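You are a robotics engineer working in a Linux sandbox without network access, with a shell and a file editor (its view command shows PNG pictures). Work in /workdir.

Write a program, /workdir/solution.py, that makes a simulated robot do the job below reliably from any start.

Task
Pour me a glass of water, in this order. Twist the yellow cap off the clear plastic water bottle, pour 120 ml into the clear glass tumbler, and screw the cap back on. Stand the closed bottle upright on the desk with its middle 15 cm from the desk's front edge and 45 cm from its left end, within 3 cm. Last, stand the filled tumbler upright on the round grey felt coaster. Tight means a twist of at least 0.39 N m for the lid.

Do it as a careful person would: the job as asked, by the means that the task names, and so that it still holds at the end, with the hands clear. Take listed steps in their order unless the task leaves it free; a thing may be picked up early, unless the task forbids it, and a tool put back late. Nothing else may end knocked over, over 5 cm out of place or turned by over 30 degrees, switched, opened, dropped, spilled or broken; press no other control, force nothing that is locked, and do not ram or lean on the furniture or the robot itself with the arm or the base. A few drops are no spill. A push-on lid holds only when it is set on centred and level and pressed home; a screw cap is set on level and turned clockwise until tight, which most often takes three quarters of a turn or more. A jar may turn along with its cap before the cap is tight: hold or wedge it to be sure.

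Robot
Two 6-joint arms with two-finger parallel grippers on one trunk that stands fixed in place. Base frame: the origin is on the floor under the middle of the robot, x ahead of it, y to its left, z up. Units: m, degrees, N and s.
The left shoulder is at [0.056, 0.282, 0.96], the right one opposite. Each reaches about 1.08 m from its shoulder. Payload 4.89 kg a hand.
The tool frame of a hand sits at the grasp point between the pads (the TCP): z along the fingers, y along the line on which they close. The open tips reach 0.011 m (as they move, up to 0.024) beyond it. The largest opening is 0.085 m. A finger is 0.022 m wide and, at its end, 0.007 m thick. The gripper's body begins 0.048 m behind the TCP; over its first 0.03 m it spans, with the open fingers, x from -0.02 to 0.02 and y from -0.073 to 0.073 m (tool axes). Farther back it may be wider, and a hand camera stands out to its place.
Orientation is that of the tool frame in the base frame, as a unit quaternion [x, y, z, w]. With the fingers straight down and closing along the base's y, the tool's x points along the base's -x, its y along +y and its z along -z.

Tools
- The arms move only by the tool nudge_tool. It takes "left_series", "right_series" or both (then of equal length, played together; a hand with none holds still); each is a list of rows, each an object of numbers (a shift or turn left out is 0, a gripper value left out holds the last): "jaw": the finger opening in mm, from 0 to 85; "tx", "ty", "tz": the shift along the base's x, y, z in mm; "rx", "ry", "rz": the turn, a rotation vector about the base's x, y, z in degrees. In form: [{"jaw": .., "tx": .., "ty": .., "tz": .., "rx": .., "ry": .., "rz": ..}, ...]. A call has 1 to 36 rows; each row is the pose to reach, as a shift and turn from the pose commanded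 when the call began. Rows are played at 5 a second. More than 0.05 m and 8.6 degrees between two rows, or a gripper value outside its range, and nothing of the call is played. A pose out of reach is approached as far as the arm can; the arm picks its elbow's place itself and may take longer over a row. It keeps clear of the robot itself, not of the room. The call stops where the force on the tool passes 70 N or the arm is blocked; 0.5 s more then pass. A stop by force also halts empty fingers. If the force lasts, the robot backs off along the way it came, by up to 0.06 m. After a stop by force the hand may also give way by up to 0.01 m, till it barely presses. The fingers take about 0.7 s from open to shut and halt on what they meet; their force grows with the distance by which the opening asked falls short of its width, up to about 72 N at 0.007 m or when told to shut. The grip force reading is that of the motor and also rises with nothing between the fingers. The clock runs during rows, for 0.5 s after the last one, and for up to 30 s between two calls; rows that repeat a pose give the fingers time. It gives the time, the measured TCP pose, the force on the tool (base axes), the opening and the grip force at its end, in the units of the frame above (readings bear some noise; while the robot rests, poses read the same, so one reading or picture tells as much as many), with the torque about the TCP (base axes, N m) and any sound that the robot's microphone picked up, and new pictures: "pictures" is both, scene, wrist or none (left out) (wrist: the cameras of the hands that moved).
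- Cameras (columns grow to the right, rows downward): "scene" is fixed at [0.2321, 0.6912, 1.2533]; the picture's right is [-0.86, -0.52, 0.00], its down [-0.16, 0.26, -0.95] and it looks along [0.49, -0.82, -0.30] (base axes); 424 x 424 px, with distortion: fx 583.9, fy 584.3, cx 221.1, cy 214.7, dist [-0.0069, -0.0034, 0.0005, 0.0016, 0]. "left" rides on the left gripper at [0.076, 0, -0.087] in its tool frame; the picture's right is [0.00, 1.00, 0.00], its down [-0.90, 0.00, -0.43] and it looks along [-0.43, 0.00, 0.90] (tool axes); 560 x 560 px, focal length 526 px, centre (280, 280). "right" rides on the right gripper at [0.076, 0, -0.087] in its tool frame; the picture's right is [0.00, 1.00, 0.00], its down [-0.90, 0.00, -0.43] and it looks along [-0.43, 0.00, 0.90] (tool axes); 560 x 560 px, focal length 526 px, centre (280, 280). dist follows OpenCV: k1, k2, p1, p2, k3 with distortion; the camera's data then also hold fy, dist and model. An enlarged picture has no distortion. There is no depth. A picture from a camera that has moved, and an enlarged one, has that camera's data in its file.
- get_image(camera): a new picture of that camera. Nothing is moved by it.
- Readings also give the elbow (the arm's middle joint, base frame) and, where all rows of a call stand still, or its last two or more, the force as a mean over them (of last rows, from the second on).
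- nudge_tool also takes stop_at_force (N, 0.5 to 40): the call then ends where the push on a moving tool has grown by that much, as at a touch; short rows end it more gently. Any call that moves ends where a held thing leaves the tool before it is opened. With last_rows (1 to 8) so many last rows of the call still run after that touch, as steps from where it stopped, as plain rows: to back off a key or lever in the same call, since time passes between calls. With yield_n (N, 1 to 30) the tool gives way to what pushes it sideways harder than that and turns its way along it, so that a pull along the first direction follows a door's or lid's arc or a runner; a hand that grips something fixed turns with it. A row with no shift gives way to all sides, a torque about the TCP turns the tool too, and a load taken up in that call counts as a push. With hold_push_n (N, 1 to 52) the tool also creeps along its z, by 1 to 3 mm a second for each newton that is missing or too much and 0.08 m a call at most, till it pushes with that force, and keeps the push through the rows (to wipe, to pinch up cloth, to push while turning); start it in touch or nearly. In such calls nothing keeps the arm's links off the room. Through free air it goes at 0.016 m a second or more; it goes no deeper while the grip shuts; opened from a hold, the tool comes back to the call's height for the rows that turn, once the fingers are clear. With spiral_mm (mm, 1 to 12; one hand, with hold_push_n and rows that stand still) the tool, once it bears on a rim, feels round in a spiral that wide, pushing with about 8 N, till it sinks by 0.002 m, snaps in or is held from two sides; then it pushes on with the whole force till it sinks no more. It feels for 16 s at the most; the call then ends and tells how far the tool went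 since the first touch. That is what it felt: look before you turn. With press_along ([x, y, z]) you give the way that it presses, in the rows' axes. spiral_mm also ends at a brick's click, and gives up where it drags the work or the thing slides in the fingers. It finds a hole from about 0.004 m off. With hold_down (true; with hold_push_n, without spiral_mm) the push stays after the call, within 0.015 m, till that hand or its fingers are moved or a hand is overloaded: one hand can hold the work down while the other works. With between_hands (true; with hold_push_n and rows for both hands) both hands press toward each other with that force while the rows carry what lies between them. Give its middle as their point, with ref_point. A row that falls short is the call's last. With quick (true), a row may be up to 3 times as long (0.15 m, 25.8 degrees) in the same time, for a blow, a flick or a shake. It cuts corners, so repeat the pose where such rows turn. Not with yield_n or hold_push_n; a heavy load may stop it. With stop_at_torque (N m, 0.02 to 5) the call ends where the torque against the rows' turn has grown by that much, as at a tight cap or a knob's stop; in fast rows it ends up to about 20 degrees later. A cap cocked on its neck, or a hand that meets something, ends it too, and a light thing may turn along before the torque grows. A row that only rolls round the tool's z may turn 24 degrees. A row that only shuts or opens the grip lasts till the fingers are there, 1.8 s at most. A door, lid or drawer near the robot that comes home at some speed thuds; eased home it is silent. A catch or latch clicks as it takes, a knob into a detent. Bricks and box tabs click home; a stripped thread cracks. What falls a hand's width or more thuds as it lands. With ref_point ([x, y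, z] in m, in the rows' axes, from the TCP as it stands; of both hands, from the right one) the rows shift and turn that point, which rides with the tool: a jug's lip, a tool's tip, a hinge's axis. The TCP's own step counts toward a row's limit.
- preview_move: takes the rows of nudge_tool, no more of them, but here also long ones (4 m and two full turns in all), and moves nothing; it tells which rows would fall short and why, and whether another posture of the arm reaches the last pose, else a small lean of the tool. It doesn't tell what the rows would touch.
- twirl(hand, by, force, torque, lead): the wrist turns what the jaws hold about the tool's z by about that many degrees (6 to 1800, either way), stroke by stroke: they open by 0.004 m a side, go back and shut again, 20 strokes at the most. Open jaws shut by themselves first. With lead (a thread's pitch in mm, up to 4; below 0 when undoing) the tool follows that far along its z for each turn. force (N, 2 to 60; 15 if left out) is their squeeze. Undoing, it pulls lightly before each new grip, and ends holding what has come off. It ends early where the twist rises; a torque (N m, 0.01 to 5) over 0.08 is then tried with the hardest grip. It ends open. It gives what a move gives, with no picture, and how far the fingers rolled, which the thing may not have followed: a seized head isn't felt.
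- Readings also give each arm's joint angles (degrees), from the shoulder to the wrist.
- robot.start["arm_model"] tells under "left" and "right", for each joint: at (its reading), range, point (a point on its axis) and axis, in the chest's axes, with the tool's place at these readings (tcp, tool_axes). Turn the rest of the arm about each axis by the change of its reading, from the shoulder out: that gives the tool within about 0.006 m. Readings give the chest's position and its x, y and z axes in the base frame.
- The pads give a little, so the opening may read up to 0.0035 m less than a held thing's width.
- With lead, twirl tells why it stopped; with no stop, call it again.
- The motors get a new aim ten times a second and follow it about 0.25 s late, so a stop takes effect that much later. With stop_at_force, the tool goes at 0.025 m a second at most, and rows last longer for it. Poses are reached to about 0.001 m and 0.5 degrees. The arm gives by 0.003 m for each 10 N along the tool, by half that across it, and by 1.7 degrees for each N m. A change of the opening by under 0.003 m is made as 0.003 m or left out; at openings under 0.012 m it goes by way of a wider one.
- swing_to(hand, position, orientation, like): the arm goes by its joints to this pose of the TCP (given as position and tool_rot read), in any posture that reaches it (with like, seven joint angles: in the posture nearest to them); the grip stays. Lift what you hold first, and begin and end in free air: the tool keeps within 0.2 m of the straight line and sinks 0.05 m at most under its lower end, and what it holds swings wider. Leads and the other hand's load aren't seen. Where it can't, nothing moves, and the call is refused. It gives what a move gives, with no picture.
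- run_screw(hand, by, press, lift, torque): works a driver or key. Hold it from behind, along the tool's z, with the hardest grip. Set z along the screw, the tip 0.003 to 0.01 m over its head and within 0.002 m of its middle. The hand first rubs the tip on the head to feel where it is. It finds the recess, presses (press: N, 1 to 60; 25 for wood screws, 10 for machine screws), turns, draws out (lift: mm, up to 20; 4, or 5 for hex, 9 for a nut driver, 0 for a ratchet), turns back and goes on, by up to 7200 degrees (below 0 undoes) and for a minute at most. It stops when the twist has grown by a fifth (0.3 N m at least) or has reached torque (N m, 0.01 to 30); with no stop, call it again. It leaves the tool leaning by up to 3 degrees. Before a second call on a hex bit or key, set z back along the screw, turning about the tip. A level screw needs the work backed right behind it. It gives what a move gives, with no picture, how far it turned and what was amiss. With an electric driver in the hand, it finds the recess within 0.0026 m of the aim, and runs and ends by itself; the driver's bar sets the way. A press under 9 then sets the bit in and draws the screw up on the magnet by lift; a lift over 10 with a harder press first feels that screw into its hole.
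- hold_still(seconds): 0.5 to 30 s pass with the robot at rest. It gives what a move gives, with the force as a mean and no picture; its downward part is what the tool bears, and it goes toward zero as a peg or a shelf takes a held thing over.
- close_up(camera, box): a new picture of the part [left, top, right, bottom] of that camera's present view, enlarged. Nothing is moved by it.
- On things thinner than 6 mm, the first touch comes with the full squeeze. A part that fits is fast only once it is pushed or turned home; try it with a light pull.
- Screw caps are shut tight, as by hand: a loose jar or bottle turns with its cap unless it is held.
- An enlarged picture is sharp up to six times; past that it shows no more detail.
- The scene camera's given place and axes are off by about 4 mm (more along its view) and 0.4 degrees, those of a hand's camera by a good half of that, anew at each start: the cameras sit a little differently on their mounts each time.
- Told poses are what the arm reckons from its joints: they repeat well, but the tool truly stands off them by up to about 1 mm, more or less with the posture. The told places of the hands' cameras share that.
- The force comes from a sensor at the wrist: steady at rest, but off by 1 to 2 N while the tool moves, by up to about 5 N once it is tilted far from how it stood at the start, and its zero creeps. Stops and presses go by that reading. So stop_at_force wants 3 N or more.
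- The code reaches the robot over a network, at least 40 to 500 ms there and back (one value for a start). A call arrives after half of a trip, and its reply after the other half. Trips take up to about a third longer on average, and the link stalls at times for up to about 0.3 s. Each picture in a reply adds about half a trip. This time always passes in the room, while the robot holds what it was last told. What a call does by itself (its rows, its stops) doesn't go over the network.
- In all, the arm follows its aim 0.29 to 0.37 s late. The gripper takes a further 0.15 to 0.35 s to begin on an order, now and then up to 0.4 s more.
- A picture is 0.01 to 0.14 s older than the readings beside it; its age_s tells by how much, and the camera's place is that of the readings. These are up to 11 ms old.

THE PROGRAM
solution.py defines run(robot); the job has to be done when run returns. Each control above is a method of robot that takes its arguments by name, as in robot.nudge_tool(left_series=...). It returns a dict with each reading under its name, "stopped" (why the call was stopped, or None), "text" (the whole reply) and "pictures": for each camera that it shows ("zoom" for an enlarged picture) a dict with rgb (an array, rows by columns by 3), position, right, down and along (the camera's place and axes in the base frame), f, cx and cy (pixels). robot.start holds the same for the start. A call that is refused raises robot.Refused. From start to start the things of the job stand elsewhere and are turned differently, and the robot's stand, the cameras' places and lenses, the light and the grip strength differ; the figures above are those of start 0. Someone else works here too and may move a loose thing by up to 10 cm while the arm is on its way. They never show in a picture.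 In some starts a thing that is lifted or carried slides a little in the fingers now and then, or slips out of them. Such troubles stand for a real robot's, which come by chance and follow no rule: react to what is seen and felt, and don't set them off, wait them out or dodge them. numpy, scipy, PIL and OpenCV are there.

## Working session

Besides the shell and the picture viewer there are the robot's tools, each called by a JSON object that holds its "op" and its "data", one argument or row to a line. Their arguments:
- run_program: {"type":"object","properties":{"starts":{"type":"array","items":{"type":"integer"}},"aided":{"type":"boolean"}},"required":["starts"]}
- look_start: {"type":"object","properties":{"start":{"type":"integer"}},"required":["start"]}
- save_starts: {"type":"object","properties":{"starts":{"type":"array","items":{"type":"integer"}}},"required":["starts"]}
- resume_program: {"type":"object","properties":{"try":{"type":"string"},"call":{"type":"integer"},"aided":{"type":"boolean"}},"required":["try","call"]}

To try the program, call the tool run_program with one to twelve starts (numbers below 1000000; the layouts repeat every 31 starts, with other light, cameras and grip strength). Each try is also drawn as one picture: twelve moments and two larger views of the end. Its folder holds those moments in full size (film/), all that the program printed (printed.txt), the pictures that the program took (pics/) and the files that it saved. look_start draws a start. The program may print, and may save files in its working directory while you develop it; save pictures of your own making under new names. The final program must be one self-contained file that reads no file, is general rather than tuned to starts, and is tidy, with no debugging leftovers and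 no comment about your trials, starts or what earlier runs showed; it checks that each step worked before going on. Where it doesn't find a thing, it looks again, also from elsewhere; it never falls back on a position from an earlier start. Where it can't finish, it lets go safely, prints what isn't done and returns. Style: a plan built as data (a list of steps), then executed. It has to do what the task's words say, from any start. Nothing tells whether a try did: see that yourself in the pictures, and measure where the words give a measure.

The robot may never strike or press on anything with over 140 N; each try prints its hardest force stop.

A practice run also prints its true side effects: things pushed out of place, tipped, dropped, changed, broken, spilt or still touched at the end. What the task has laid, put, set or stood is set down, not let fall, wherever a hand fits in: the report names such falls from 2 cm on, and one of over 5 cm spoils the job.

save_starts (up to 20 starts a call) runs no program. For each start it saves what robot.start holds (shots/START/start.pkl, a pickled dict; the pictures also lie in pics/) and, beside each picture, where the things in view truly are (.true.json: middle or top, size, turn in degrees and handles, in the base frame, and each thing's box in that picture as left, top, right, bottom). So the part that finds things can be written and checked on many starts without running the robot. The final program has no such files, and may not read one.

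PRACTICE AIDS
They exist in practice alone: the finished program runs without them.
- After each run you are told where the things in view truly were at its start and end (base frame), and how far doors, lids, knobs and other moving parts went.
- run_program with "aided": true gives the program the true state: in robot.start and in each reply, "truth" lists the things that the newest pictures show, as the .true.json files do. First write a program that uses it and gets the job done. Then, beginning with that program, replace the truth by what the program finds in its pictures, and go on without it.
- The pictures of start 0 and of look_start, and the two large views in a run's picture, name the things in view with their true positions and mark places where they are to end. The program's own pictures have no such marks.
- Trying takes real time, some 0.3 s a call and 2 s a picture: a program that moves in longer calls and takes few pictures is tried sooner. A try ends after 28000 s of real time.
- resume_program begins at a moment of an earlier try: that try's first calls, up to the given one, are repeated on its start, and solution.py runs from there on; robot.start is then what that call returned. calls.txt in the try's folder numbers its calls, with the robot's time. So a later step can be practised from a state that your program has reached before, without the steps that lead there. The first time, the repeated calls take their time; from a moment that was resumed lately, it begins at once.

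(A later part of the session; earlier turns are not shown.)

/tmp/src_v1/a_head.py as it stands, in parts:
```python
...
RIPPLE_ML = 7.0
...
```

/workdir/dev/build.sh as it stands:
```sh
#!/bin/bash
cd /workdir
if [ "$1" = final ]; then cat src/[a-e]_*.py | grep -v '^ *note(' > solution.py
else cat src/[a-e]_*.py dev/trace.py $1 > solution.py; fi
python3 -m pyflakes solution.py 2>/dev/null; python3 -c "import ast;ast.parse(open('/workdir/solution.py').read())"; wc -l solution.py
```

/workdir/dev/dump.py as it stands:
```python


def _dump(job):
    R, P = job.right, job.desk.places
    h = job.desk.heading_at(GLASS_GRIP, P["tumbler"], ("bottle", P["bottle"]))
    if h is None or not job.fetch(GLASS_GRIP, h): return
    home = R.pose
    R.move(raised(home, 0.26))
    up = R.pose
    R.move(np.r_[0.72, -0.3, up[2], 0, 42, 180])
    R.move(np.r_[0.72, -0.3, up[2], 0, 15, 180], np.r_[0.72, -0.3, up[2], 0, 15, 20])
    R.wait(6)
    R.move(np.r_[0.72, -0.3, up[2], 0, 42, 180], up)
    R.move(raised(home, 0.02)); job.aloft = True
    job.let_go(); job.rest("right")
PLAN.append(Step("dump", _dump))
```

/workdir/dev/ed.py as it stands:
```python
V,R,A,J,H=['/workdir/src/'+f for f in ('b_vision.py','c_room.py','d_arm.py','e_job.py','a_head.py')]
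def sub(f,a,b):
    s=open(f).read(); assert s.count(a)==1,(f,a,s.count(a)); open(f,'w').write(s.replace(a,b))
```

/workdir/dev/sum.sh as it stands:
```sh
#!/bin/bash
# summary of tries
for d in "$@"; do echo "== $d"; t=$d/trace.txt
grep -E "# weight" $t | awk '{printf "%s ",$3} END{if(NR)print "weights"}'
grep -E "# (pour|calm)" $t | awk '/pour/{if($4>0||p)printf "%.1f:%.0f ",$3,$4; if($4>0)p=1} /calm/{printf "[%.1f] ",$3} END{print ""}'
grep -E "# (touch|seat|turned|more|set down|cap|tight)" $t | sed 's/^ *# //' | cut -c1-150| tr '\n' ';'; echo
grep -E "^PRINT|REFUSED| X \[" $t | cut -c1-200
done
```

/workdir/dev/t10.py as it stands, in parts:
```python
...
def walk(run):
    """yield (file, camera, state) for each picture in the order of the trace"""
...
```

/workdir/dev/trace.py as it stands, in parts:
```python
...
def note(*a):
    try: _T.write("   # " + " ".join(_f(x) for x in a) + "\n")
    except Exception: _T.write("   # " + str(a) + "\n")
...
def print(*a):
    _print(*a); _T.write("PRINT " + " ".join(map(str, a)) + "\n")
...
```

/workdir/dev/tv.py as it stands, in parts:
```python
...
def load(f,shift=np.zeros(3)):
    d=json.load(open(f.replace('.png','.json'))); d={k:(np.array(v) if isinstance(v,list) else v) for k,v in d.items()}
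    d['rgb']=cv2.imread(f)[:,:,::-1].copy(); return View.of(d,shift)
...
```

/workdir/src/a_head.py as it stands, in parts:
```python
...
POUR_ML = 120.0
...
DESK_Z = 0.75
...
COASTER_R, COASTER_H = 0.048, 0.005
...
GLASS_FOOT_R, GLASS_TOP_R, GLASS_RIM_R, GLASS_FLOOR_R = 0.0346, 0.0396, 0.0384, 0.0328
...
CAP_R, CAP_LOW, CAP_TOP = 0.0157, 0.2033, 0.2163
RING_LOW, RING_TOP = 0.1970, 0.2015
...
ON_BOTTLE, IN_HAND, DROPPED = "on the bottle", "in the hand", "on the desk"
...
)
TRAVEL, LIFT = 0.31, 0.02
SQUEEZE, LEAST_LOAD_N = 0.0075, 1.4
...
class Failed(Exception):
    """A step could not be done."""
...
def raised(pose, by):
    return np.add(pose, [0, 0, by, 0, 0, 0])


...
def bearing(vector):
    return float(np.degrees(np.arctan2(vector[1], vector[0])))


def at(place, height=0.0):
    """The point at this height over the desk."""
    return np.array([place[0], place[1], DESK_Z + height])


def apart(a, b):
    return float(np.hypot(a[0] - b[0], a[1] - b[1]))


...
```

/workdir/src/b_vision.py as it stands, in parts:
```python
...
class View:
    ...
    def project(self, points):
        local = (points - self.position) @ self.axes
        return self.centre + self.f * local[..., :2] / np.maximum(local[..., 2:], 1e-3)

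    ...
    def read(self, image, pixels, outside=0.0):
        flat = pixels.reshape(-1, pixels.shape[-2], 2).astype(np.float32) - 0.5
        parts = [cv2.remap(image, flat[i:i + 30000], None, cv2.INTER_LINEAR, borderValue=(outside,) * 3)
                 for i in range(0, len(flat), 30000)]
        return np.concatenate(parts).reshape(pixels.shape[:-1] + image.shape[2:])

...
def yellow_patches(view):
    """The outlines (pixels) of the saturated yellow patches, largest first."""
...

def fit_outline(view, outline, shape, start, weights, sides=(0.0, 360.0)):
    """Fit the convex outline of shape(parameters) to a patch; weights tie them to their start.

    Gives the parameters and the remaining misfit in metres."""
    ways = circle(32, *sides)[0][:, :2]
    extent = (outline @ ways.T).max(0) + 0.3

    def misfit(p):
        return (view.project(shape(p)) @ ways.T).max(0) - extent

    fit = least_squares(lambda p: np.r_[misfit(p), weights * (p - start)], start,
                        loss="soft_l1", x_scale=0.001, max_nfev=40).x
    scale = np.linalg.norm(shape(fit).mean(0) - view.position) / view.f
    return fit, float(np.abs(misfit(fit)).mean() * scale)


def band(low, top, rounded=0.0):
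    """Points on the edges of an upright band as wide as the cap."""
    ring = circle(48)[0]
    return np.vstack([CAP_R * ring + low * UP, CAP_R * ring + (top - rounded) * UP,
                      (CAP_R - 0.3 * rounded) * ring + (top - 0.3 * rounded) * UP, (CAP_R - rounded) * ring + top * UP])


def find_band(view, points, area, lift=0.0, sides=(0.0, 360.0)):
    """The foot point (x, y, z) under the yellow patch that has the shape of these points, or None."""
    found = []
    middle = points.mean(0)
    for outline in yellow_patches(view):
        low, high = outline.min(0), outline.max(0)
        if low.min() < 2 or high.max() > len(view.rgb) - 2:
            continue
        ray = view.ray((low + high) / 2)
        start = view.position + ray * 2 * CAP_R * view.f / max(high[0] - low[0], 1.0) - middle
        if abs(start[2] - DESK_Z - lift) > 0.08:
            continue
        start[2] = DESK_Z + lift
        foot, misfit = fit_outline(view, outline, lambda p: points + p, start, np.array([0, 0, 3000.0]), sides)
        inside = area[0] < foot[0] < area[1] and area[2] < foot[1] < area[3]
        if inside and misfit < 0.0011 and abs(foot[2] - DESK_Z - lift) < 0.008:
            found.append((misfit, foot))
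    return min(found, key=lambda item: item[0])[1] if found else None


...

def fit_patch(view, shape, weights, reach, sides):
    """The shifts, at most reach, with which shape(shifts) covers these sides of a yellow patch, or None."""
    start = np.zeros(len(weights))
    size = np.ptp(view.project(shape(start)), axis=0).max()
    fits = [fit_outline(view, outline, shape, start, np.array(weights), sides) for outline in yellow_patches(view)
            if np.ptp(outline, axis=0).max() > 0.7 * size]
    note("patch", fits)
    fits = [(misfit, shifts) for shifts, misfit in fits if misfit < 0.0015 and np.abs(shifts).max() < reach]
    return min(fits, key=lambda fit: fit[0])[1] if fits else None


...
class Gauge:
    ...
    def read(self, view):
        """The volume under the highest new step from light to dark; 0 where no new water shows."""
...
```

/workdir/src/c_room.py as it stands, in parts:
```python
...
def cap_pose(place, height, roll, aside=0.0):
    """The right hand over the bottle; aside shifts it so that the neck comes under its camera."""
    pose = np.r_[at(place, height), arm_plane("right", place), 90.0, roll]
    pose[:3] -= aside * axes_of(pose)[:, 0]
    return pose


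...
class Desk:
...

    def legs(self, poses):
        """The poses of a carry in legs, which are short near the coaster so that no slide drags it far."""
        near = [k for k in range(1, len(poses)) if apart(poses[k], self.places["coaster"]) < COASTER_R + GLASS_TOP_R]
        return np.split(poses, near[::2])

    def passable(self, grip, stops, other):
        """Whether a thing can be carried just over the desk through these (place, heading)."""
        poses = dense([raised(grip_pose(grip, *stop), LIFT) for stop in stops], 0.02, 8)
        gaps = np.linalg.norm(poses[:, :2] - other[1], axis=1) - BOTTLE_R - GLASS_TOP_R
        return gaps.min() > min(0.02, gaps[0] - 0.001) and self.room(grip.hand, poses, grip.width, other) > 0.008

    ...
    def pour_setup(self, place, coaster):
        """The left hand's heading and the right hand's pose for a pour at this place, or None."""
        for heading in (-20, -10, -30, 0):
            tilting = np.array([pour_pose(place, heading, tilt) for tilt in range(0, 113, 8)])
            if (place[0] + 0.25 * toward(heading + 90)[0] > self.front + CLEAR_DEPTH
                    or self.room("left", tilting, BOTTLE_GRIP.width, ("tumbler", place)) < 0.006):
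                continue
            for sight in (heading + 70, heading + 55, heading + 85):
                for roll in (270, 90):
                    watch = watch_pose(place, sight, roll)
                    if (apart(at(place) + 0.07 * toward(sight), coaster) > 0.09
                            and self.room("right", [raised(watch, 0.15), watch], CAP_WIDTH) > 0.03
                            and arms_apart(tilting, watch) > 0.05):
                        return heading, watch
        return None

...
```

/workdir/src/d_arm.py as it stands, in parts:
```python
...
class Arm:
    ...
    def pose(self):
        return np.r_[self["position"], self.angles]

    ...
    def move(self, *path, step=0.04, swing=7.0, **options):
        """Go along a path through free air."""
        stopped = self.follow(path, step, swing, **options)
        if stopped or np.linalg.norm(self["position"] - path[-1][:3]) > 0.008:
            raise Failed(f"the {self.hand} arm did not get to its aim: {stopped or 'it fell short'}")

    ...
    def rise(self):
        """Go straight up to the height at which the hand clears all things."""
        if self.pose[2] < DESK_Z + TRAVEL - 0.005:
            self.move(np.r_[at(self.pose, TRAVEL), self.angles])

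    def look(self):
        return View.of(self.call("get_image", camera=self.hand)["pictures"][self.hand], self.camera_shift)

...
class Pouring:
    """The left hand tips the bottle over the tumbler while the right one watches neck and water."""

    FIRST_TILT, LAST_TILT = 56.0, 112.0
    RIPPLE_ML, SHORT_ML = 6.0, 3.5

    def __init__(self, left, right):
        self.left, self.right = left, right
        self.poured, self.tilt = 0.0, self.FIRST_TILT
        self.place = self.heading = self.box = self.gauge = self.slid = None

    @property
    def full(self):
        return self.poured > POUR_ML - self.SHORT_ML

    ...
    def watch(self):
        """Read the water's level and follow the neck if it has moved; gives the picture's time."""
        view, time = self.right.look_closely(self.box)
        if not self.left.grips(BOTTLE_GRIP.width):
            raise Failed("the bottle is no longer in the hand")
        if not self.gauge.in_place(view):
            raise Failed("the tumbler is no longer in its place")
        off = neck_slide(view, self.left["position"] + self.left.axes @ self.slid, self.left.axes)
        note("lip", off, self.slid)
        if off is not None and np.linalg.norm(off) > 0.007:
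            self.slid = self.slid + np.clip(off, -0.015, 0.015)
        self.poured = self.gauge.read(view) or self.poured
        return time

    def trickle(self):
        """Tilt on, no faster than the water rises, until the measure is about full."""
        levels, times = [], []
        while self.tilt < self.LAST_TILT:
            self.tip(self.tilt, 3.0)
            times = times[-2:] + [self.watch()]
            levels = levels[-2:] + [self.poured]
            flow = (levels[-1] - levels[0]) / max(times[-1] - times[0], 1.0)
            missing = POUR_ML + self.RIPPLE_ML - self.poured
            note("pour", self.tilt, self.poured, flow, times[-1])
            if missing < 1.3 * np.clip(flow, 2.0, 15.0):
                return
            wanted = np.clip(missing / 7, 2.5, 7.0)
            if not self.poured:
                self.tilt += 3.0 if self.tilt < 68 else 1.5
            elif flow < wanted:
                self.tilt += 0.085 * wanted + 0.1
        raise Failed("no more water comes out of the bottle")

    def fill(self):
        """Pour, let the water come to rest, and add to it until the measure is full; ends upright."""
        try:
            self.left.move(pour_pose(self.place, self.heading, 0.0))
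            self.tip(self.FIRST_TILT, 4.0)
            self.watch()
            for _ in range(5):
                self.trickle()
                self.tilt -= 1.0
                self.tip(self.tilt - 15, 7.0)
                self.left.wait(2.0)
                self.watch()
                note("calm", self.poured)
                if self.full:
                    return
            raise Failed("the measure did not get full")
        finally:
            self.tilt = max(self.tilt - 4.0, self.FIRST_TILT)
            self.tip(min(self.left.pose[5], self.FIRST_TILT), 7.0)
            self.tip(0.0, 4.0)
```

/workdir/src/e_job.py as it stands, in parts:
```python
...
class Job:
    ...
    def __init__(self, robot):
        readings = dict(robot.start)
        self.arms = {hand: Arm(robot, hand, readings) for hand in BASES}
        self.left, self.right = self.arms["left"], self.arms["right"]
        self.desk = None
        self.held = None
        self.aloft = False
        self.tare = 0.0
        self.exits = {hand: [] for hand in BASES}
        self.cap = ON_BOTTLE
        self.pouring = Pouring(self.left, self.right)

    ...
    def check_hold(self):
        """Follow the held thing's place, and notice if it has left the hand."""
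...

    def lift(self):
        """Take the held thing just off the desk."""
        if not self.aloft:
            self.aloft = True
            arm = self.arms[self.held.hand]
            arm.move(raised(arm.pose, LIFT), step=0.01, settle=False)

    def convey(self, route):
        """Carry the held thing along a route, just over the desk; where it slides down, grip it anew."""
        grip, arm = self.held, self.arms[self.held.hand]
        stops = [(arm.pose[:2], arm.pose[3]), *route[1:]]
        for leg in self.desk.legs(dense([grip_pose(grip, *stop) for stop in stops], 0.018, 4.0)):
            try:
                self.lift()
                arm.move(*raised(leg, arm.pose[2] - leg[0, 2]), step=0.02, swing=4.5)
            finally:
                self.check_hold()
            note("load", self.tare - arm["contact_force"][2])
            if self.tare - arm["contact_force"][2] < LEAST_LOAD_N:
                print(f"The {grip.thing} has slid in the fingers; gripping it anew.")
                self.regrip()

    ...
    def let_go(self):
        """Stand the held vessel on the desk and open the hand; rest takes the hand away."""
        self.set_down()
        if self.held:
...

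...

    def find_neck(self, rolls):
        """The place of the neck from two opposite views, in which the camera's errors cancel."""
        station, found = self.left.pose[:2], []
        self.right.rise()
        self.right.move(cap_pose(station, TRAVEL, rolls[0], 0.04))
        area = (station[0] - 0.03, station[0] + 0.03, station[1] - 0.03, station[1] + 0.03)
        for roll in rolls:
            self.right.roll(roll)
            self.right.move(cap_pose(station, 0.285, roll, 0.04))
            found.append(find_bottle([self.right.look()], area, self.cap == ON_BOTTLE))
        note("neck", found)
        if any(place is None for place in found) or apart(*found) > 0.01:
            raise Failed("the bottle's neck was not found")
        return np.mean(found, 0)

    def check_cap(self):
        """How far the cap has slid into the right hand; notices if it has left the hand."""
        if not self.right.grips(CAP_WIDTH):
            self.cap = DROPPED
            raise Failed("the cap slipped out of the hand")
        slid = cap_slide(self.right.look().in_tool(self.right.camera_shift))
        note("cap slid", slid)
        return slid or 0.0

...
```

```bash
cd /workdir/dev; python3 - <<'E'
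from ed import *
s=open(V).read()
a=s.index("def find_band("); b=s.index("def fit_patch(")
s=s[:a]+'''def find_band(view, points, area, spread):
    """The place under the yellow patch that has the shape of these points, or None.

    The outline counts up to spread degrees to either side of its lower edge."""
    found = []
    middle = points.mean(0)
    for outline in yellow_patches(view):
        low, high = outline.min(0), outline.max(0)
        if low.min() < 2 or high.max() > len(view.rgb) - 2:
            continue
        ray = view.ray((low + high) / 2)
        start = view.position + ray * 2 * CAP_R * view.f / max(high[0] - low[0], 1.0) - middle
        if abs(start[2] - DESK_Z) > 0.08:
            continue
        start = at(start)
        lower = bearing(view.project(start) - view.project(start + middle))
        foot, misfit = fit_outline(view, outline, lambda p: points + p, start, np.array([0, 0, 3000.0]),
                                   (lower - spread, lower + spread))
        inside = area[0] < foot[0] < area[1] and area[2] < foot[1] < area[3]
        if inside and misfit < 0.0011 and abs(foot[2] - DESK_Z) < 0.008:
            found.append((misfit, foot[:2]))
    return min(found, key=lambda item: item[0])[1] if found else None


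def find_bottle(views, area, closed):
    """The place of the bottle from its cap and ring, or from the bare side of the ring alone, or None."""
    points, spread = (band(RING_LOW, CAP_TOP, 0.0025), 180) if closed else (band(RING_LOW, RING_TOP), 105)
    places = [find_band(view, points, area, spread) for view in views]
    places = [place for place in places if place is not None]
    return np.median(places, 0) if places else None


'''+s[b:]
s=s.replace("def fit_outline(view, outline, shape, start, weights, sides=(0.0, 360.0)):","def fit_outline(view, outline, shape, start, weights, sides):")
open(V,'w').write(s)

s=open(J).read()
a=s.index("    def find_neck(self, rolls):"); b=s.index("    def check_cap(self):")
s=s[:a]+'''    def find_neck(self, rolls):
        """The place of the neck from two opposite views, in which the camera's errors cancel."""
        station = self.left.pose[:2]
        area = (station[0] - 0.03, station[0] + 0.03, station[1] - 0.03, station[1] + 0.03)
        self.right.rise()
        self.right.move(cap_pose(station, TRAVEL, rolls[0], 0.04))
        for extra in (0, 45, -45):
            found = []
            for roll in np.add(rolls, extra):
                self.right.roll(roll)
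                self.right.move(cap_pose(station, 0.285, roll, 0.04))
                found.append(find_bottle([self.right.look()], area, self.cap == ON_BOTTLE))
            note("neck", found)
            if all(place is not None for place in found) and apart(*found) < 0.01:
                return np.mean(found, 0)
        raise Failed("the bottle's neck was not found")

'''+s[b:]
a=s.index("    def lift(self):"); b=s.index("    def convey(self, route):")
s=s[:a]+'''    def lift(self, height):
        """Have the held thing at least this high over what it stood on."""
        if height > self.lifted:
            arm = self.arms[self.held.hand]
            pose, self.lifted = raised(arm.pose, height - self.lifted), height
            arm.move(pose, step=0.01, settle=False)

'''+s[b:]
open(J,'w').write(s)
sub(J,"        self.aloft = False\n        self.tare = 0.0\n","        self.lifted = self.tare = 0.0\n")
sub(J,"            self.aloft = False\n            self.let_go()","            self.lifted = 0.0\n            self.let_go()")
sub(J,"        if not self.aloft:\n            return","        if not self.lifted:\n            return")
sub(J,"        self.aloft = False\n        self.check_hold()","        self.lifted = 0.0\n        self.check_hold()")
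sub(J,"        for leg in self.desk.legs(","        for height, leg in self.desk.legs(")
sub(J,"                self.lift()\n                arm.move(","                self.lift(height)\n                arm.move(")
sub(J,"            self.lift()\n            self.pouring.fill()","            self.lift(LIFT)\n            self.pouring.fill()")
sub(H,"TRAVEL, LIFT = 0.31, 0.02","TRAVEL, LIFT, COASTER_LIFT = 0.31, 0.02, 0.036")
s=open(R).read()
a=s.index("    def legs(self, poses):"); b=s.index("    def passable(")
s=s[:a]+'''    def legs(self, poses):
        """The (lift, poses) of a carry's legs; over the coaster they are higher and short, so as not to drag it."""
        near = [k for k in range(1, len(poses)) if apart(poses[k], self.places["coaster"]) < COASTER_R + GLASS_TOP_R]
        first, *others = np.split(poses, near[::2])
        return [(LIFT, first)] + [(COASTER_LIFT, leg) for leg in others]

'''+s[b:]
open(R,'w').write(s)
sub(A,"    FIRST_TILT, LAST_TILT = 56.0, 112.0\n    RIPPLE_ML, SHORT_ML = 6.0, 3.5","    FIRST_TILT, LAST_TILT = 56.0, 104.0\n    SHORT_ML, MOST_RISE_ML = 5.0, 30.0\n\n    # Moving water reads high. Each round stops at this excess, so many seconds of flow ahead of it.\n    ROUNDS = [(1.0, 1.3)] + [(7.0, 0.0)] * 3")
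sub(A,"        self.poured = self.gauge.read(view) or self.poured\n","        self.poured = min(self.gauge.read(view) or self.poured, self.poured + self.MOST_RISE_ML)\n")
sub(A,"    def trickle(self):","    def trickle(self, mark, lead):")
sub(A,"until the measure is about full.\"\"\"\n        levels","until the gauge is lead seconds short of the mark.\"\"\"\n        levels")
sub(A,"missing = POUR_ML + self.RIPPLE_ML - self.poured","missing = mark - self.poured")
sub(A,"if missing < 1.3 * np.clip(flow, 2.0, 15.0):","if missing < lead * np.clip(flow, 2.0, 15.0):")
sub(A,"            for _ in range(5):\n                self.trickle()","            for excess, lead in self.ROUNDS:\n                self.trickle(POUR_ML + excess, lead)")
sub(R,"range(0, 113, 8)","range(0, 105, 8)")
E
grep -n "aloft" ../src/*.py; sed -i 's/job.aloft = True/job.lifted = 0.02/' dump.py; ./build.sh; python3 mock.py 0 14 25 2>&1 | tail -30
cat > t16.py <<'E'
from t10 import *
for run in sys.argv[1:]:
    out=[]; opened=False
    for f,cam,st in walk(run):
        if 'zoom' in f: opened=True; continue
        if opened and 'water bottle' in st:
            v=load(f,st['shift'][cam]); t=st['water bottle']; p=find_bottle([v],(0.6,1.2,-0.62,0.55),False)
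            vis=np.abs(v.project(at(t,0.2))-280).max()<260
            if vis or p is not None: out.append(f"{f.split('/')[-1][:5]}:{'-' if p is None else np.round(apart(p,t)*1000,1)}")
    print(run,' '.join(out))
E
python3 t16.py 015_start25
```

```text
1434 solution.py
The tumbler holds 122 ml.
Done.
0 t 257 vol 122 turn 253.97103216163072 [-0.  0.] [-0.001 -0.002] {'left': None, 'right': None}
The tumbler holds 122 ml.
Done.
14 t 260 vol 122 turn 254.00178671617599 [0. 0.] [0.001 0.001] {'left': None, 'right': None}
The tumbler holds 122 ml.
Done.
25 t 281 vol 122 turn 253.9533911549217 [0. 0.] [ 0.001 -0.001] {'left': None, 'right': None}
015_start25 223_r:0.8 227_r:1.4 236_l:2.4 241_r:2.3 247_l:3.9 249_l:2.7 251_l:2.2 260_r:1.3 264_r:1.2 272_l:2.7 277_r:1.9 283_l:3.7 285_l:2.3 287_l:2.2 296_r:1.7 300_r:1.2 308_l:2.0 313_r:- 318_l:3.0 320_l:2.4 323_l:1.7 331_r:1.4 336_r:1.1
```

{"op": "run_program", "data": {
  "starts": [14,25,20,21,22,23,26,28,29,39,33,41],
  "aided": true
}}

```text
start 14: the program ran to its end; ended at 268 s after 190 calls; force stops 0; side effects: none; picture: runs/016_start14/film.png
truly, at the start (base frame, m): water bottle middle [0.964, 0.229, 0.856], turned 95.0 degrees; tumbler middle [0.89, -0.104, 0.796], turned -143.0 degrees; grey felt coaster middle [0.765, -0.173, 0.752], turned -174.0 degrees
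truly, at the end (base frame, m): water bottle middle [0.827, 0.051, 0.856], turned 80.0 degrees; tumbler middle [0.769, -0.17, 0.801], turned -134.0 degrees; grey felt coaster middle [0.765, -0.173, 0.752], turned -174.0 degrees
truly, parts that move: remote sleep button slides from 0 (shut) to 2 (open) mm: -0 at the start, -0 to -0 on the way, -0 at the end; remote timer button slides from 0 (shut) to 2 (open) mm: -0 at the start, -0 to -0 on the way, -0 at the end; remote fan button slides from 0 (shut) to 2 (open) mm: -0 at the start, -0 to -0 on the way, -0 at the end; remote swing button slides from 0 (shut) to 2 (open) mm: -0 at the start, -0 to -0 on the way, -0 at the end; remote plus button slides from 0 (shut) to 2 (open) mm: -0 at the start, -0 to -0 on the way, -0 at the end; remote minus button slides from 0 (shut) to 2 (open) mm: -0 at the start, -0 to -0 on the way, -0 at the end; remote battery cover slides from 0 (shut) to 50 (open) mm: 0 at the start, 0 to 0 on the way, 0 at the end; remote power button slides from 0 (shut) to 2 (open) mm: -0 at the start, -0 to -0 on the way, -0 at the end
The tumbler holds 123 ml.
The tumbler has slid in the fingers; gripping it anew.
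Done.

start 25: the program ran to its end; ended at 297 s after 220 calls; force stops 0; side effects: none; picture: runs/016_start25/film.png
truly, at the start (base frame, m): water bottle middle [0.839, 0.124, 0.856], turned -88.0 degrees; tumbler middle [0.864, -0.005, 0.796], turned -19.0 degrees; grey felt coaster middle [0.75, -0.259, 0.752], turned -106.0 degrees; lid middle [0.839, 0.124, 0.96], turned -88.0 degrees
truly, at the end (base frame, m): water bottle middle [0.827, 0.101, 0.856], turned -95.0 degrees; tumbler middle [0.746, -0.26, 0.801], turned -39.0 degrees; grey felt coaster middle [0.75, -0.259, 0.752], turned -106.0 degrees; lid middle [0.827, 0.101, 0.96], turned -17.0 degrees
truly, parts that move: remote battery cover slides from 0 (shut) to 50 (open) mm: 0 at the start, 0 to 0 on the way, 0 at the end; remote timer button slides from 0 (shut) to 2 (open) mm: -0 at the start, -0 to -0 on the way, -0 at the end; remote swing button slides from 0 (shut) to 2 (open) mm: -0 at the start, -0 to -0 on the way, -0 at the end; remote fan button slides from 0 (shut) to 2 (open) mm: -0 at the start, -0 to -0 on the way, -0 at the end; remote minus button slides from 0 (shut) to 2 (open) mm: -0 at the start, -0 to -0 on the way, -0 at the end; remote plus button slides from 0 (shut) to 2 (open) mm: -0 at the start, -0 to -0 on the way, -0 at the end; remote mode button slides from 0 (shut) to 2 (open) mm: -0 at the start, -0 to -0 on the way, -0 at the end; remote power button slides from 0 (shut) to 2 (open) mm: -0 at the start, -0 to -0 on the way, -0 at the end
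The tumbler has slid in the fingers; gripping it anew.
The tumbler holds 125 ml.
Done.

start 20: the program ran to its end; ended at 324 s after 197 calls; force stops 0; side effects: none; picture: runs/016_start20/film.png
truly, at the start (base frame, m): water bottle middle [0.798, 0.168, 0.856], turned 90.0 degrees; tumbler middle [0.856, -0.093, 0.796], turned 13.0 degrees; grey felt coaster middle [0.896, -0.218, 0.752], turned 92.0 degrees; lid middle [0.798, 0.168, 0.96], turned 90.0 degrees
truly, at the end (base frame, m): water bottle middle [0.838, 0.0, 0.856], turned 77.0 degrees; tumbler middle [0.895, -0.219, 0.801], turned 11.0 degrees; grey felt coaster middle [0.897, -0.219, 0.752], turned 92.0 degrees
truly, parts that move: remote battery cover slides from 0 (shut) to 50 (open) mm: 0 at the start, 0 to 0 on the way, 0 at the end; remote timer button slides from 0 (shut) to 2 (open) mm: -0 at the start, -0 to -0 on the way, -0 at the end; remote swing button slides from 0 (shut) to 2 (open) mm: -0 at the start, -0 to -0 on the way, -0 at the end; remote minus button slides from 0 (shut) to 2 (open) mm: -0 at the start, -0 to -0 on the way, -0 at the end; remote sleep button slides from 0 (shut) to 2 (open) mm: -0 at the start, -0 to -0 on the way, -0 at the end; remote fan button slides from 0 (shut) to 2 (open) mm: -0 at the start, -0 to -0 on the way, -0 at the end; remote plus button slides from 0 (shut) to 2 (open) mm: -0 at the start, -0 to -0 on the way, -0 at the end; control key slides from 0 (shut) to 4 (open) mm: -0 at the start, -0 to -0 on the way, -0 at the end
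The tumbler holds 116 ml.
The tumbler has slid in the fingers; gripping it anew.
Done.

start 21: the program ran to its end; ended at 313 s after 204 calls; force stops 0; side effects: none; picture: runs/016_start21/film.png
truly, at the start (base frame, m): water bottle middle [0.805, 0.132, 0.856], turned 55.0 degrees; tumbler middle [0.945, -0.163, 0.796], turned -110.0 degrees; grey felt coaster middle [0.786, -0.195, 0.752], turned -132.0 degrees; lid middle [0.805, 0.132, 0.96], turned 55.0 degrees
truly, at the end (base frame, m): water bottle middle [0.835, 0.048, 0.856], turned 50.0 degrees; tumbler middle [0.789, -0.194, 0.801], turned -109.0 degrees; grey felt coaster middle [0.786, -0.195, 0.752], turned -132.0 degrees
truly, parts that move: remote timer button slides from 0 (shut) to 2 (open) mm: -0 at the start, -0 to -0 on the way, -0 at the end; remote sleep button slides from 0 (shut) to 2 (open) mm: -0 at the start, -0 to -0 on the way, -0 at the end; remote swing button slides from 0 (shut) to 2 (open) mm: -0 at the start, -0 to -0 on the way, -0 at the end; control key slides from 0 (shut) to 4 (open) mm: -0 at the start, -0 to -0 on the way, -0 at the end; remote fan button slides from 0 (shut) to 2 (open) mm: -0 at the start, -0 to -0 on the way, -0 at the end; menu key slides from 0 (shut) to 4 (open) mm: -0 at the start, -0 to -0 on the way, -0 at the end; remote minus button slides from 0 (shut) to 2 (open) mm: -0 at the start, -0 to -0 on the way, -0 at the end; remote battery cover slides from 0 (shut) to 50 (open) mm: 0 at the start, 0 to 0 on the way, 0 at the end
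The bottle has slid in the fingers; gripping it anew.
The tumbler holds 122 ml.
Done.

start 22: the program ran to its end; ended at 321 s after 203 calls; force stops 0; side effects: none; picture: runs/016_start22/film.png
truly, at the start (base frame, m): water bottle middle [0.673, 0.186, 0.856], turned 172.0 degrees; tumbler middle [0.88, -0.093, 0.796], turned -56.0 degrees; grey felt coaster middle [0.71, -0.081, 0.752], turned 166.0 degrees; lid middle [0.673, 0.186, 0.96], turned 171.0 degrees
truly, at the end (base frame, m): water bottle middle [0.78, 0.054, 0.856], turned 167.0 degrees; tumbler middle [0.711, -0.081, 0.801], turned -50.0 degrees; desk front strip top [0.76, -0.6, 0.75], turned -90.0 degrees; grey felt coaster middle [0.71, -0.081, 0.752], turned 165.0 degrees; lid middle [0.78, 0.054, 0.96], turned -118.0 degrees
truly, parts that move: remote timer button slides from 0 (shut) to 2 (open) mm: -0 at the start, -0 to -0 on the way, -0 at the end; remote sleep button slides from 0 (shut) to 2 (open) mm: -0 at the start, -0 to -0 on the way, -0 at the end; remote swing button slides from 0 (shut) to 2 (open) mm: -0 at the start, -0 to -0 on the way, -0 at the end; remote battery cover slides from 0 (shut) to 50 (open) mm: 0 at the start, 0 to 0 on the way, 0 at the end; remote fan button slides from 0 (shut) to 2 (open) mm: -0 at the start, -0 to -0 on the way, -0 at the end; remote minus button slides from 0 (shut) to 2 (open) mm: -0 at the start, -0 to -0 on the way, -0 at the end; remote plus button slides from 0 (shut) to 2 (open) mm: -0 at the start, -0 to -0 on the way, -0 at the end; remote power button slides from 0 (shut) to 2 (open) mm: -0 at the start, -0 to -0 on the way, -0 at the end
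The tumbler holds 122 ml.
Done.

start 23: the program ran to its end; ended at 343 s after 189 calls; force stops 0; side effects: none; picture: runs/016_start23/film.png
truly, at the start (base frame, m): water bottle middle [0.835, 0.352, 0.856], turned 170.0 degrees; tumbler middle [0.869, 0.037, 0.796], turned -179.0 degrees; grey felt coaster middle [0.85, -0.149, 0.752], turned 58.0 degrees; lid middle [0.835, 0.352, 0.96], turned 170.0 degrees
truly, at the end (base frame, m): water bottle middle [0.78, 0.102, 0.856], turned 151.0 degrees; tumbler middle [0.851, -0.147, 0.801], turned 171.0 degrees; desk front strip top [0.76, -0.55, 0.75], turned -90.0 degrees; grey felt coaster middle [0.85, -0.149, 0.752], turned 58.0 degrees; lid middle [0.78, 0.102, 0.96], turned -137.0 degrees
truly, parts that move: remote timer button slides from 0 (shut) to 2 (open) mm: -0 at the start, -0 to -0 on the way, -0 at the end; remote sleep button slides from 0 (shut) to 2 (open) mm: -0 at the start, -0 to -0 on the way, -0 at the end; remote battery cover slides from 0 (shut) to 50 (open) mm: 0 at the start, 0 to 0 on the way, 0 at the end; remote fan button slides from 0 (shut) to 2 (open) mm: -0 at the start, -0 to -0 on the way, -0 at the end; remote swing button slides from 0 (shut) to 2 (open) mm: -0 at the start, -0 to -0 on the way, -0 at the end; remote plus button slides from 0 (shut) to 2 (open) mm: -0 at the start, -0 to -0 on the way, -0 at the end; remote minus button slides from 0 (shut) to 2 (open) mm: -0 at the start, -0 to -0 on the way, -0 at the end; control key slides from 0 (shut) to 4 (open) mm: -0 at the start, -0 to -0 on the way, -0 at the end
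The tumbler holds 115 ml.
Done.

start 26: the program ran to its end; ended at 284 s after 211 calls; force stops 0; side effects: none; picture: runs/016_start26/film.png
truly, at the start (base frame, m): water bottle middle [0.924, 0.234, 0.856], turned -156.0 degrees; tumbler middle [0.874, 0.018, 0.796], turned 90.0 degrees; desk front strip top [0.76, -0.6, 0.75], turned -90.0 degrees; grey felt coaster middle [0.756, -0.183, 0.752], turned 4.0 degrees; lid middle [0.924, 0.234, 0.96], turned -156.0 degrees
truly, at the end (base frame, m): water bottle middle [0.783, 0.052, 0.856], turned -168.0 degrees; tumbler middle [0.757, -0.181, 0.801], turned 81.0 degrees; desk front strip top [0.76, -0.6, 0.75], turned -90.0 degrees; grey felt coaster middle [0.756, -0.183, 0.752], turned 4.0 degrees; lid middle [0.783, 0.052, 0.96], turned -92.0 degrees
truly, parts that move: remote battery cover slides from 0 (shut) to 50 (open) mm: 0 at the start, 0 to 0 on the way, 0 at the end; control key slides from 0 (shut) to 4 (open) mm: -0 at the start, -0 to -0 on the way, -0 at the end; shift key slides from 0 (shut) to 4 (open) mm: -0 at the start, -0 to -0 on the way, -0 at the end; menu key slides from 0 (shut) to 4 (open) mm: -0 at the start, -0 to -0 on the way, -0 at the end; caps lock key slides from 0 (shut) to 4 (open) mm: -0 at the start, -0 to -0 on the way, -0 at the end; alt key slides from 0 (shut) to 4 (open) mm: -0 at the start, -0 to -0 on the way, -0 at the end; tab key slides from 0 (shut) to 4 (open) mm: -0 at the start, -0 to -0 on the way, -0 at the end; remote timer button slides from 0 (shut) to 2 (open) mm: -0 at the start, -0 to -0 on the way, -0 at the end
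The tumbler holds 123 ml.
Done.

start 28: the program ran to its end; ended at 294 s after 176 calls; force stops 0; side effects: none; picture: runs/016_start28/film.png
truly, at the start (base frame, m): water bottle middle [0.899, 0.253, 0.856], turned -87.0 degrees; tumbler middle [0.898, -0.097, 0.796], turned -101.0 degrees; grey felt coaster middle [0.805, -0.317, 0.752], turned 20.0 degrees; lid middle [0.899, 0.253, 0.96], turned -87.0 degrees
truly, at the end (base frame, m): water bottle middle [0.831, -0.001, 0.856], turned -104.0 degrees; tumbler middle [0.806, -0.318, 0.801], turned -134.0 degrees; desk front strip top [0.81, -0.65, 0.75], turned -90.0 degrees; grey felt coaster middle [0.805, -0.317, 0.752], turned 20.0 degrees
truly, parts that move: remote sleep button slides from 0 (shut) to 2 (open) mm: -0 at the start, -0 to -0 on the way, -0 at the end; remote timer button slides from 0 (shut) to 2 (open) mm: -0 at the start, -0 to -0 on the way, -0 at the end; remote fan button slides from 0 (shut) to 2 (open) mm: -0 at the start, -0 to -0 on the way, -0 at the end; remote swing button slides from 0 (shut) to 2 (open) mm: -0 at the start, -0 to -0 on the way, -0 at the end; remote plus button slides from 0 (shut) to 2 (open) mm: -0 at the start, -0 to -0 on the way, -0 at the end; remote battery cover slides from 0 (shut) to 50 (open) mm: 0 at the start, 0 to 0 on the way, 0 at the end; remote minus button slides from 0 (shut) to 2 (open) mm: -0 at the start, -0 to -0 on the way, -0 at the end; remote mode button slides from 0 (shut) to 2 (open) mm: -0 at the start, -0 to -0 on the way, -0 at the end
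The tumbler holds 122 ml.
Done.

start 29: the program ran to its end; ended at 273 s after 219 calls; force stops 0; side effects: none; picture: runs/016_start29/film.png
truly, at the start (base frame, m): water bottle middle [0.861, 0.002, 0.856], turned -23.0 degrees; tumbler middle [0.884, -0.246, 0.796], turned 94.0 degrees; desk front strip top [0.81, -0.6, 0.75], turned -90.0 degrees; grey felt coaster middle [0.864, -0.111, 0.752], turned -6.0 degrees; lid middle [0.861, 0.002, 0.96], turned -23.0 degrees
truly, at the end (base frame, m): water bottle middle [0.83, 0.05, 0.856], turned -22.0 degrees; tumbler middle [0.863, -0.112, 0.801], turned 104.0 degrees; desk front strip top [0.81, -0.6, 0.75], turned -90.0 degrees; grey felt coaster middle [0.864, -0.111, 0.752], turned -6.0 degrees
truly, parts that move: remote battery cover slides from 0 (shut) to 50 (open) mm: 0 at the start, 0 to 0 on the way, 0 at the end; remote sleep button slides from 0 (shut) to 2 (open) mm: -0 at the start, -0 to -0 on the way, -0 at the end; remote timer button slides from 0 (shut) to 2 (open) mm: -0 at the start, -0 to -0 on the way, -0 at the end; remote fan button slides from 0 (shut) to 2 (open) mm: -0 at the start, -0 to -0 on the way, -0 at the end; remote swing button slides from 0 (shut) to 2 (open) mm: -0 at the start, -0 to -0 on the way, -0 at the end; remote plus button slides from 0 (shut) to 2 (open) mm: -0 at the start, -0 to -0 on the way, -0 at the end; remote minus button slides from 0 (shut) to 2 (open) mm: -0 at the start, -0 to -0 on the way, -0 at the end; control key slides from 0 (shut) to 4 (open) mm: -0 at the start, -0 to -0 on the way, -0 at the end
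The tumbler holds 120 ml.
Done.

start 39: the program ran to its end; ended at 269 s after 177 calls; force stops 0; side effects: none; picture: runs/016_start39/film.png
truly, at the start (base frame, m): water bottle middle [0.907, 0.213, 0.856], turned 100.0 degrees; tumbler middle [0.832, -0.148, 0.796], turned 42.0 degrees; grey felt coaster middle [0.861, -0.297, 0.752], turned 113.0 degrees
truly, at the end (base frame, m): water bottle middle [0.828, 0.001, 0.856], turned 82.0 degrees; tumbler middle [0.852, -0.299, 0.801], turned 34.0 degrees; grey felt coaster middle [0.861, -0.297, 0.752], turned 113.0 degrees
truly, parts that move: remote sleep button slides from 0 (shut) to 2 (open) mm: -0 at the start, -0 to -0 on the way, -0 at the end; remote timer button slides from 0 (shut) to 2 (open) mm: -0 at the start, -0 to -0 on the way, -0 at the end; remote fan button slides from 0 (shut) to 2 (open) mm: -0 at the start, -0 to -0 on the way, -0 at the end; remote swing button slides from 0 (shut) to 2 (open) mm: -0 at the start, -0 to -0 on the way, -0 at the end; remote minus button slides from 0 (shut) to 2 (open) mm: -0 at the start, -0 to -0 on the way, -0 at the end; remote plus button slides from 0 (shut) to 2 (open) mm: -0 at the start, -0 to -0 on the way, -0 at the end; remote battery cover slides from 0 (shut) to 50 (open) mm: 0 at the start, 0 to 0 on the way, 0 at the end; control key slides from 0 (shut) to 4 (open) mm: -0 at the start, -0 to -0 on the way, -0 at the end
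The tumbler holds 120 ml.
Done.

start 33: the program ran to its end; ended at 311 s after 192 calls; force stops 0; side effects: none; picture: runs/016_start33/film.png
truly, at the start (base frame, m): water bottle middle [0.89, 0.121, 0.856], turned -27.0 degrees; tumbler middle [0.872, -0.116, 0.796], turned 109.0 degrees; grey felt coaster middle [0.68, -0.202, 0.752], turned -91.0 degrees; lid middle [0.89, 0.121, 0.96], turned -27.0 degrees
truly, at the end (base frame, m): water bottle middle [0.779, 0.0, 0.856], turned -39.0 degrees; tumbler middle [0.677, -0.204, 0.801], turned 107.0 degrees; grey felt coaster middle [0.68, -0.202, 0.752], turned -91.0 degrees
truly, parts that move: remote timer button slides from 0 (shut) to 2 (open) mm: -0 at the start, -0 to -0 on the way, -0 at the end; remote sleep button slides from 0 (shut) to 2 (open) mm: -0 at the start, -0 to -0 on the way, -0 at the end; remote battery cover slides from 0 (shut) to 50 (open) mm: 0 at the start, 0 to 0 on the way, 0 at the end; remote swing button slides from 0 (shut) to 2 (open) mm: -0 at the start, -0 to -0 on the way, -0 at the end; remote fan button slides from 0 (shut) to 2 (open) mm: -0 at the start, -0 to -0 on the way, -0 at the end; remote minus button slides from 0 (shut) to 2 (open) mm: -0 at the start, -0 to -0 on the way, -0 at the end; remote plus button slides from 0 (shut) to 2 (open) mm: -0 at the start, -0 to -0 on the way, -0 at the end; remote mode button slides from 0 (shut) to 2 (open) mm: -0 at the start, -0 to -0 on the way, -0 at the end
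The tumbler holds 116 ml.
Done.

start 41: the program ran to its end; ended at 327 s after 196 calls; force stops 0; side effects: none; picture: runs/016_start41/film.png
truly, at the start (base frame, m): water bottle middle [0.872, 0.304, 0.856], turned -14.0 degrees; tumbler middle [0.941, -0.125, 0.796], turned 34.0 degrees; desk front strip top [0.81, -0.6, 0.75], turned -90.0 degrees; grey felt coaster middle [0.731, -0.088, 0.752], turned -177.0 degrees; lid middle [0.872, 0.304, 0.96], turned -14.0 degrees
truly, at the end (base frame, m): water bottle middle [0.831, 0.047, 0.856], turned -36.0 degrees; tumbler middle [0.731, -0.087, 0.801], turned 41.0 degrees; desk front strip top [0.81, -0.6, 0.75], turned -90.0 degrees; grey felt coaster middle [0.731, -0.088, 0.752], turned -177.0 degrees
truly, parts that move: remote timer button slides from 0 (shut) to 2 (open) mm: -0 at the start, -0 to -0 on the way, -0 at the end; remote sleep button slides from 0 (shut) to 2 (open) mm: -0 at the start, -0 to -0 on the way, -0 at the end; remote swing button slides from 0 (shut) to 2 (open) mm: -0 at the start, -0 to -0 on the way, -0 at the end; remote fan button slides from 0 (shut) to 2 (open) mm: -0 at the start, -0 to -0 on the way, -0 at the end; control key slides from 0 (shut) to 4 (open) mm: -0 at the start, -0 to -0 on the way, -0 at the end; remote battery cover slides from 0 (shut) to 50 (open) mm: 0 at the start, 0 to 0 on the way, 0 at the end; remote minus button slides from 0 (shut) to 2 (open) mm: -0 at the start, -0 to -0 on the way, -0 at the end; remote plus button slides from 0 (shut) to 2 (open) mm: -0 at the start, -0 to -0 on the way, -0 at the end
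The tumbler holds 116 ml.
Done.
```

```bash
cd /workdir; cp -r src /tmp/src_v3; dev/sum.sh runs/016_start* | grep -v "PRINT" | sed 's/set down/sd/g; s/0\.00/./g' | cut -c1-330; grep -h "# load" runs/016*/trace.txt | awk '{print $3}' | sort -n | head -20 | tr '\n' ' '; tail -32 runs/016_start39/trace.txt | cut -c1-170
```

```text
== runs/016_start14
81.5:17 81.5:35 81.5:43 81.5:47 82.2:52 82.9:60 83.6:71 83.6:81 83.6:90 83.6:93 83.6:96 84.0:100 84.3:104 84.3:110 84.3:112 84.3:92 84.8:92 85.2:122 [122.8] 
sd .07;cap slid -.14;sd .07;cap slid -.14;touch -.06;tight 277.7702 (.00 0.3900 0.5100 0.6100) 0.2229;sd .11;sd 0.0210;sd -.02;
== runs/016_start20
81.5:18 82.2:36 82.2:48 82.2:54 82.9:60 83.6:71 84.3:81 84.3:92 84.3:99 84.3:103 84.3:106 84.6:111 84.9:112 85.2:120 [116.0] 
sd 0.0113;sd .07;cap slid -.07;sd .35;cap slid -.04;touch -.07;tight 275.7578 (.00 0.1900 0.5800) 0.2218;sd 0.0193;sd 0.0330;
== runs/016_start21
81.5:17 82.2:27 82.2:38 82.2:47 82.2:50 82.9:51 83.6:60 84.3:72 84.3:82 84.3:89 84.3:93 84.7:96 85.1:102 85.1:109 85.1:111 85.1:114 85.4:117 85.7:122 [122.1] 
sd -.02;sd .13;cap slid -.02;sd 0.0209;sd .01;cap slid -.01;touch .01;tight 275.7950 (.00 0.0800 0.5100 0.6000) 0.2224;sd -.01;sd -.01;
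== runs/016_start22
83.0:21 83.7:39 83.7:51 83.7:59 84.4:65 85.1:75 85.7:86 85.7:98 85.7:107 85.7:111 85.7:112 86.1:121 [112.6] 85.1:123 85.4:123 85.7:114 86.0:114 86.3:125 86.3:128 [122.3] 
sd .08;sd .00;cap slid -.08;sd .04;cap slid -.09;touch -.04;tight 273.8199 (.00 0.3600 0.4900 0.5700) 0.2226;sd .06;sd -.02;
== runs/016_start23
71.0:14 71.7:14 72.4:14 73.1:24 73.8:26 74.5:29 75.2:33 75.9:40 76.6:48 77.3:53 78.0:62 78.6:70 79.3:77 80.0:86 80.5:95 80.5:106 80.5:103 80.8:116 80.8:123 [115.0] 
sd .05;sd -.01;cap slid -.09;sd .01;cap slid -.11;touch .60;seat -.04 (-.12 .08);tight 275.8323 (.00 0.3100 0.4400 0.5200 0.6200) 0.2229;sd .06;sd -.02;
== runs/016_start25
83.0:14 83.7:20 83.7:35 83.7:45 83.7:53 83.7:51 84.4:54 85.1:62 85.8:74 85.8:82 85.8:89 85.8:94 85.8:97 85.8:96 86.2:108 86.2:112 [104.4] 85.2:115 85.5:115 85.8:115 86.1:116 86.4:117 86.7:121 87.1:126 87.1:130 [124.5] 
sd 0.0221;sd .05;cap slid -.08;sd .04;cap slid .38;touch -.05;tight 274.8075 (.00 0.3300 0.5100 0.5700) 0.2180;sd .14;sd .24;
== runs/016_start26
81.5:16 81.5:27 81.5:40 81.5:41 81.5:47 82.2:51 82.9:57 83.6:65 84.3:78 84.3:88 84.3:95 84.3:100 84.3:104 84.3:103 84.6:104 84.9:110 84.9:115 [113.2] 83.9:123 84.2:124 84.5:124 84.8:124 85.2:126 85.5:129 [123.5] 
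sd .10;sd .01;cap slid .04;sd .04;cap slid .03;touch .05;tight 274.8075 (.00 0.3800 0.5200 0.5800) 0.2223;sd .08;sd -.01;
== runs/016_start28
83.0:25 83.0:37 83.0:44 83.7:52 84.4:59 85.1:72 85.8:83 85.8:99 85.8:105 85.8:110 85.8:111 86.1:113 86.4:125 [121.7] 
sd .00;cap slid .04;sd .01;cap slid .15;touch .09;tight 273.8199 (.00 0.3700 0.4900 0.5700) 0.2216;sd .03;sd -.00;
== runs/016_start29
77.0:16 77.0:24 77.0:27 77.7:31 78.4:37 79.1:45 79.1:51 79.8:57 80.5:62 81.2:73 81.2:82 81.2:87 81.2:93 81.2:94 81.6:100 81.6:102 81.6:105 81.6:106 81.9:108 82.2:113 82.2:117 [113.6] 81.2:113 81.5:113 81.8:113 82.2:125 82.2:126 82.2:127 82.5:129 [120.4] 
sd .04;cap slid .06;sd .04;cap slid .05;touch .06;tight 280.8075 (.00 0.3000 0.4500 0.4700 0.5400 0.6400) 0.2225;sd .06;sd .03;
== runs/016_start33
80.0:15 80.7:27 80.7:38 80.7:43 81.4:46 82.1:57 82.8:69 82.8:77 82.8:86 82.8:88 83.3:90 83.8:94 84.2:102 84.2:111 84.2:115 [116.0] 
sd .02;sd .09;cap slid -.04;sd 0.0157;cap slid .21;touch -.07;tight 274.8075 (.00 0.3700 0.5200 0.5800) 0.2195;sd .04;sd .04;
== runs/016_start39
74.0:13 74.7:16 75.4:25 76.1:29 76.8:33 77.5:39 78.2:47 78.9:56 79.6:65 80.3:74 80.9:85 80.9:94 80.9:100 80.9:100 81.3:108 81.3:107 81.6:111 81.9:113 82.2:121 [119.7] 
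sd -.05;cap slid -.03;sd -.02;cap slid 0.0155;touch .05;tight 275.7950 (.00 0.3000 0.4800 0.5600) 0.2067;sd -.01;sd .23;
== runs/016_start41
80.0:20 80.7:34 80.7:45 80.7:45 81.4:56 82.1:66 82.8:78 82.8:90 82.8:95 82.8:98 83.2:100 83.5:105 83.8:111 83.8:113 84.1:121 [115.6] 
sd .04;sd .08;cap slid .00;sd .12;cap slid .18;touch .01;tight 276.8199 (.00 0.3600 0.5000 0.5200 0.6400) 0.2207;sd 0.0144;sd .08;
-2.4000 -2.2000 -1.9000 -0.7000 1.4000 2.0000 2.0000 2.1000 2.4000 2.5000 2.6000 2.6000 2.7000 2.8000 2.8000 2.9000 3.0000 3.0000 3.1000 3.2000    # found tumbler (0.8300 -0.1490)
160 t=239.3 [2001] nudge  r n=4  p=[0.7593, -0.1747, 0.8204] j6=-9.7 w=0.0851 F=[-1.2, 0.9, 1.0] M=[-0.08, 0.0, -0.12]
161 t=None [2002] get_i {'camera': 'right'}
   # glass (0.8310 -0.1485) 0.3518
   # found tumbler (0.8310 -0.1485)
162 t=240.8 [2004] nudge  r n=2  p=[0.76, -0.1738, 0.8206] j6=-9.7 w=0.0851 F=[-1.2, 0.8, 1.2] M=[-0.07, 0.02, -0.12]
163 t=244.9 [2011] nudge {'stop_at_force': 6.0} r n=16  p=[0.8305, -0.1483, 0.8159] j6=-8.2 w=0.0851 F=[-1.5, 0.0, 1.9] M=[-0.03, 0.06, -0.06]
164 t=247.2 [2015] nudge  r n=2 69.7 p=[0.8314, -0.1479, 0.8159] j6=-8.1 w=0.0772 F=[-0.9, -0.2, 4.2] M=[-0.06, 0.03, -0.1]
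165 t=248.6 [2018] nudge  r n=3  p=[0.8307, -0.1484, 0.8349] j6=-8.1 w=0.0772 F=[-0.5, 0.4, -2.8] M=[-0.03, 0.08, -0.06]
166 t=250.4 [2023] nudge  r n=5  p=[0.8408, -0.1974, 0.8346] j6=-8.5 w=0.0772 F=[-1.4, 1.1, -2.8] M=[-0.1, -0.01, -0.15]
   # load 4.7000
167 t=251.7 [2026] nudge  r n=2  p=[0.8407, -0.1975, 0.8509] j6=-8.3 w=0.0772 F=[-0.7, 0.4, -2.9] M=[-0.02, 0.05, -0.05]
168 t=253.1 [2029] nudge  r n=3  p=[0.8466, -0.2308, 0.8512] j6=-8.4 w=0.0766 F=[-0.8, 0.3, -2.6] M=[0.0, 0.06, -0.05]
   # load 4.5000
169 t=254.5 [2032] nudge  r n=3  p=[0.852, -0.2634, 0.8508] j6=-8.3 w=0.0766 F=[-1.5, 0.6, -2.2] M=[-0.04, 0.04, -0.09]
   # load 4.1000
170 t=255.9 [2035] nudge  r n=3  p=[0.8581, -0.2975, 0.8509] j6=-8.3 w=0.0766 F=[-1.2, 0.8, -1.8] M=[-0.07, 0.1, -0.1]
   # load 3.7000
171 t=259.0 [2040] nudge {'stop_at_force': 3.0} r n=14  p=[0.8584, -0.2971, 0.8234] j6=-8.3 w=0.0766 F=[-0.9, -0.1, -0.6] M=[0.02, 0.1, -0.01] STOP stopped in row 12 (rig
172 t=260.2 [2043] nudge {'stop_at_force': 3.0} r n=5  p=[0.8583, -0.297, 0.8233] j6=-8.5 w=0.0766 F=[-1.3, 0.1, 0.3] M=[0.06, -0.01, 0.01] STOP stopped in row 3 (right h
   # set down 0.0023
   # plan ()
173 t=261.8 [2047] nudge  r n=2 85.0 p=[0.8583, -0.297, 0.8234] j6=-8.5 w=0.0851 F=[-1.4, -0.1, 2.2] M=[0.01, 0.12, -0.01]
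174 t=264.1 [2051] nudge  r n=7  p=[0.7585, -0.3126, 0.8997] j6=-10.7 w=0.0851 F=[-0.6, 0.5, 1.5] M=[-0.03, 0.08, -0.05]
175 t=None [2053] get_i {'camera': 'right'}
      T tumbler [0.852, -0.299, 0.801] tilt 0 yaw 34.0 z [0.755, 0.847]
   # found coaster (0.8570 -0.2980)
   # glass (0.8490 -0.3000) 0.4989
   # found tumbler (0.8490 -0.3000)
176 t=266.7 [2056] nudge  r n=7  p=[0.73, -0.3172, 1.0603] j6=-12.2 w=0.0851 F=[-0.3, -0.1, 0.6] M=[0.03, -0.01, 0.0]
177 t=269.1 [2060] nudge  r n=8  p=[0.5007, -0.3298, 1.1502] j6=-6.1 w=0.0851 F=[-0.3, -0.4, -0.4] M=[0.07, -0.01, 0.01]
PRINT Done.
```

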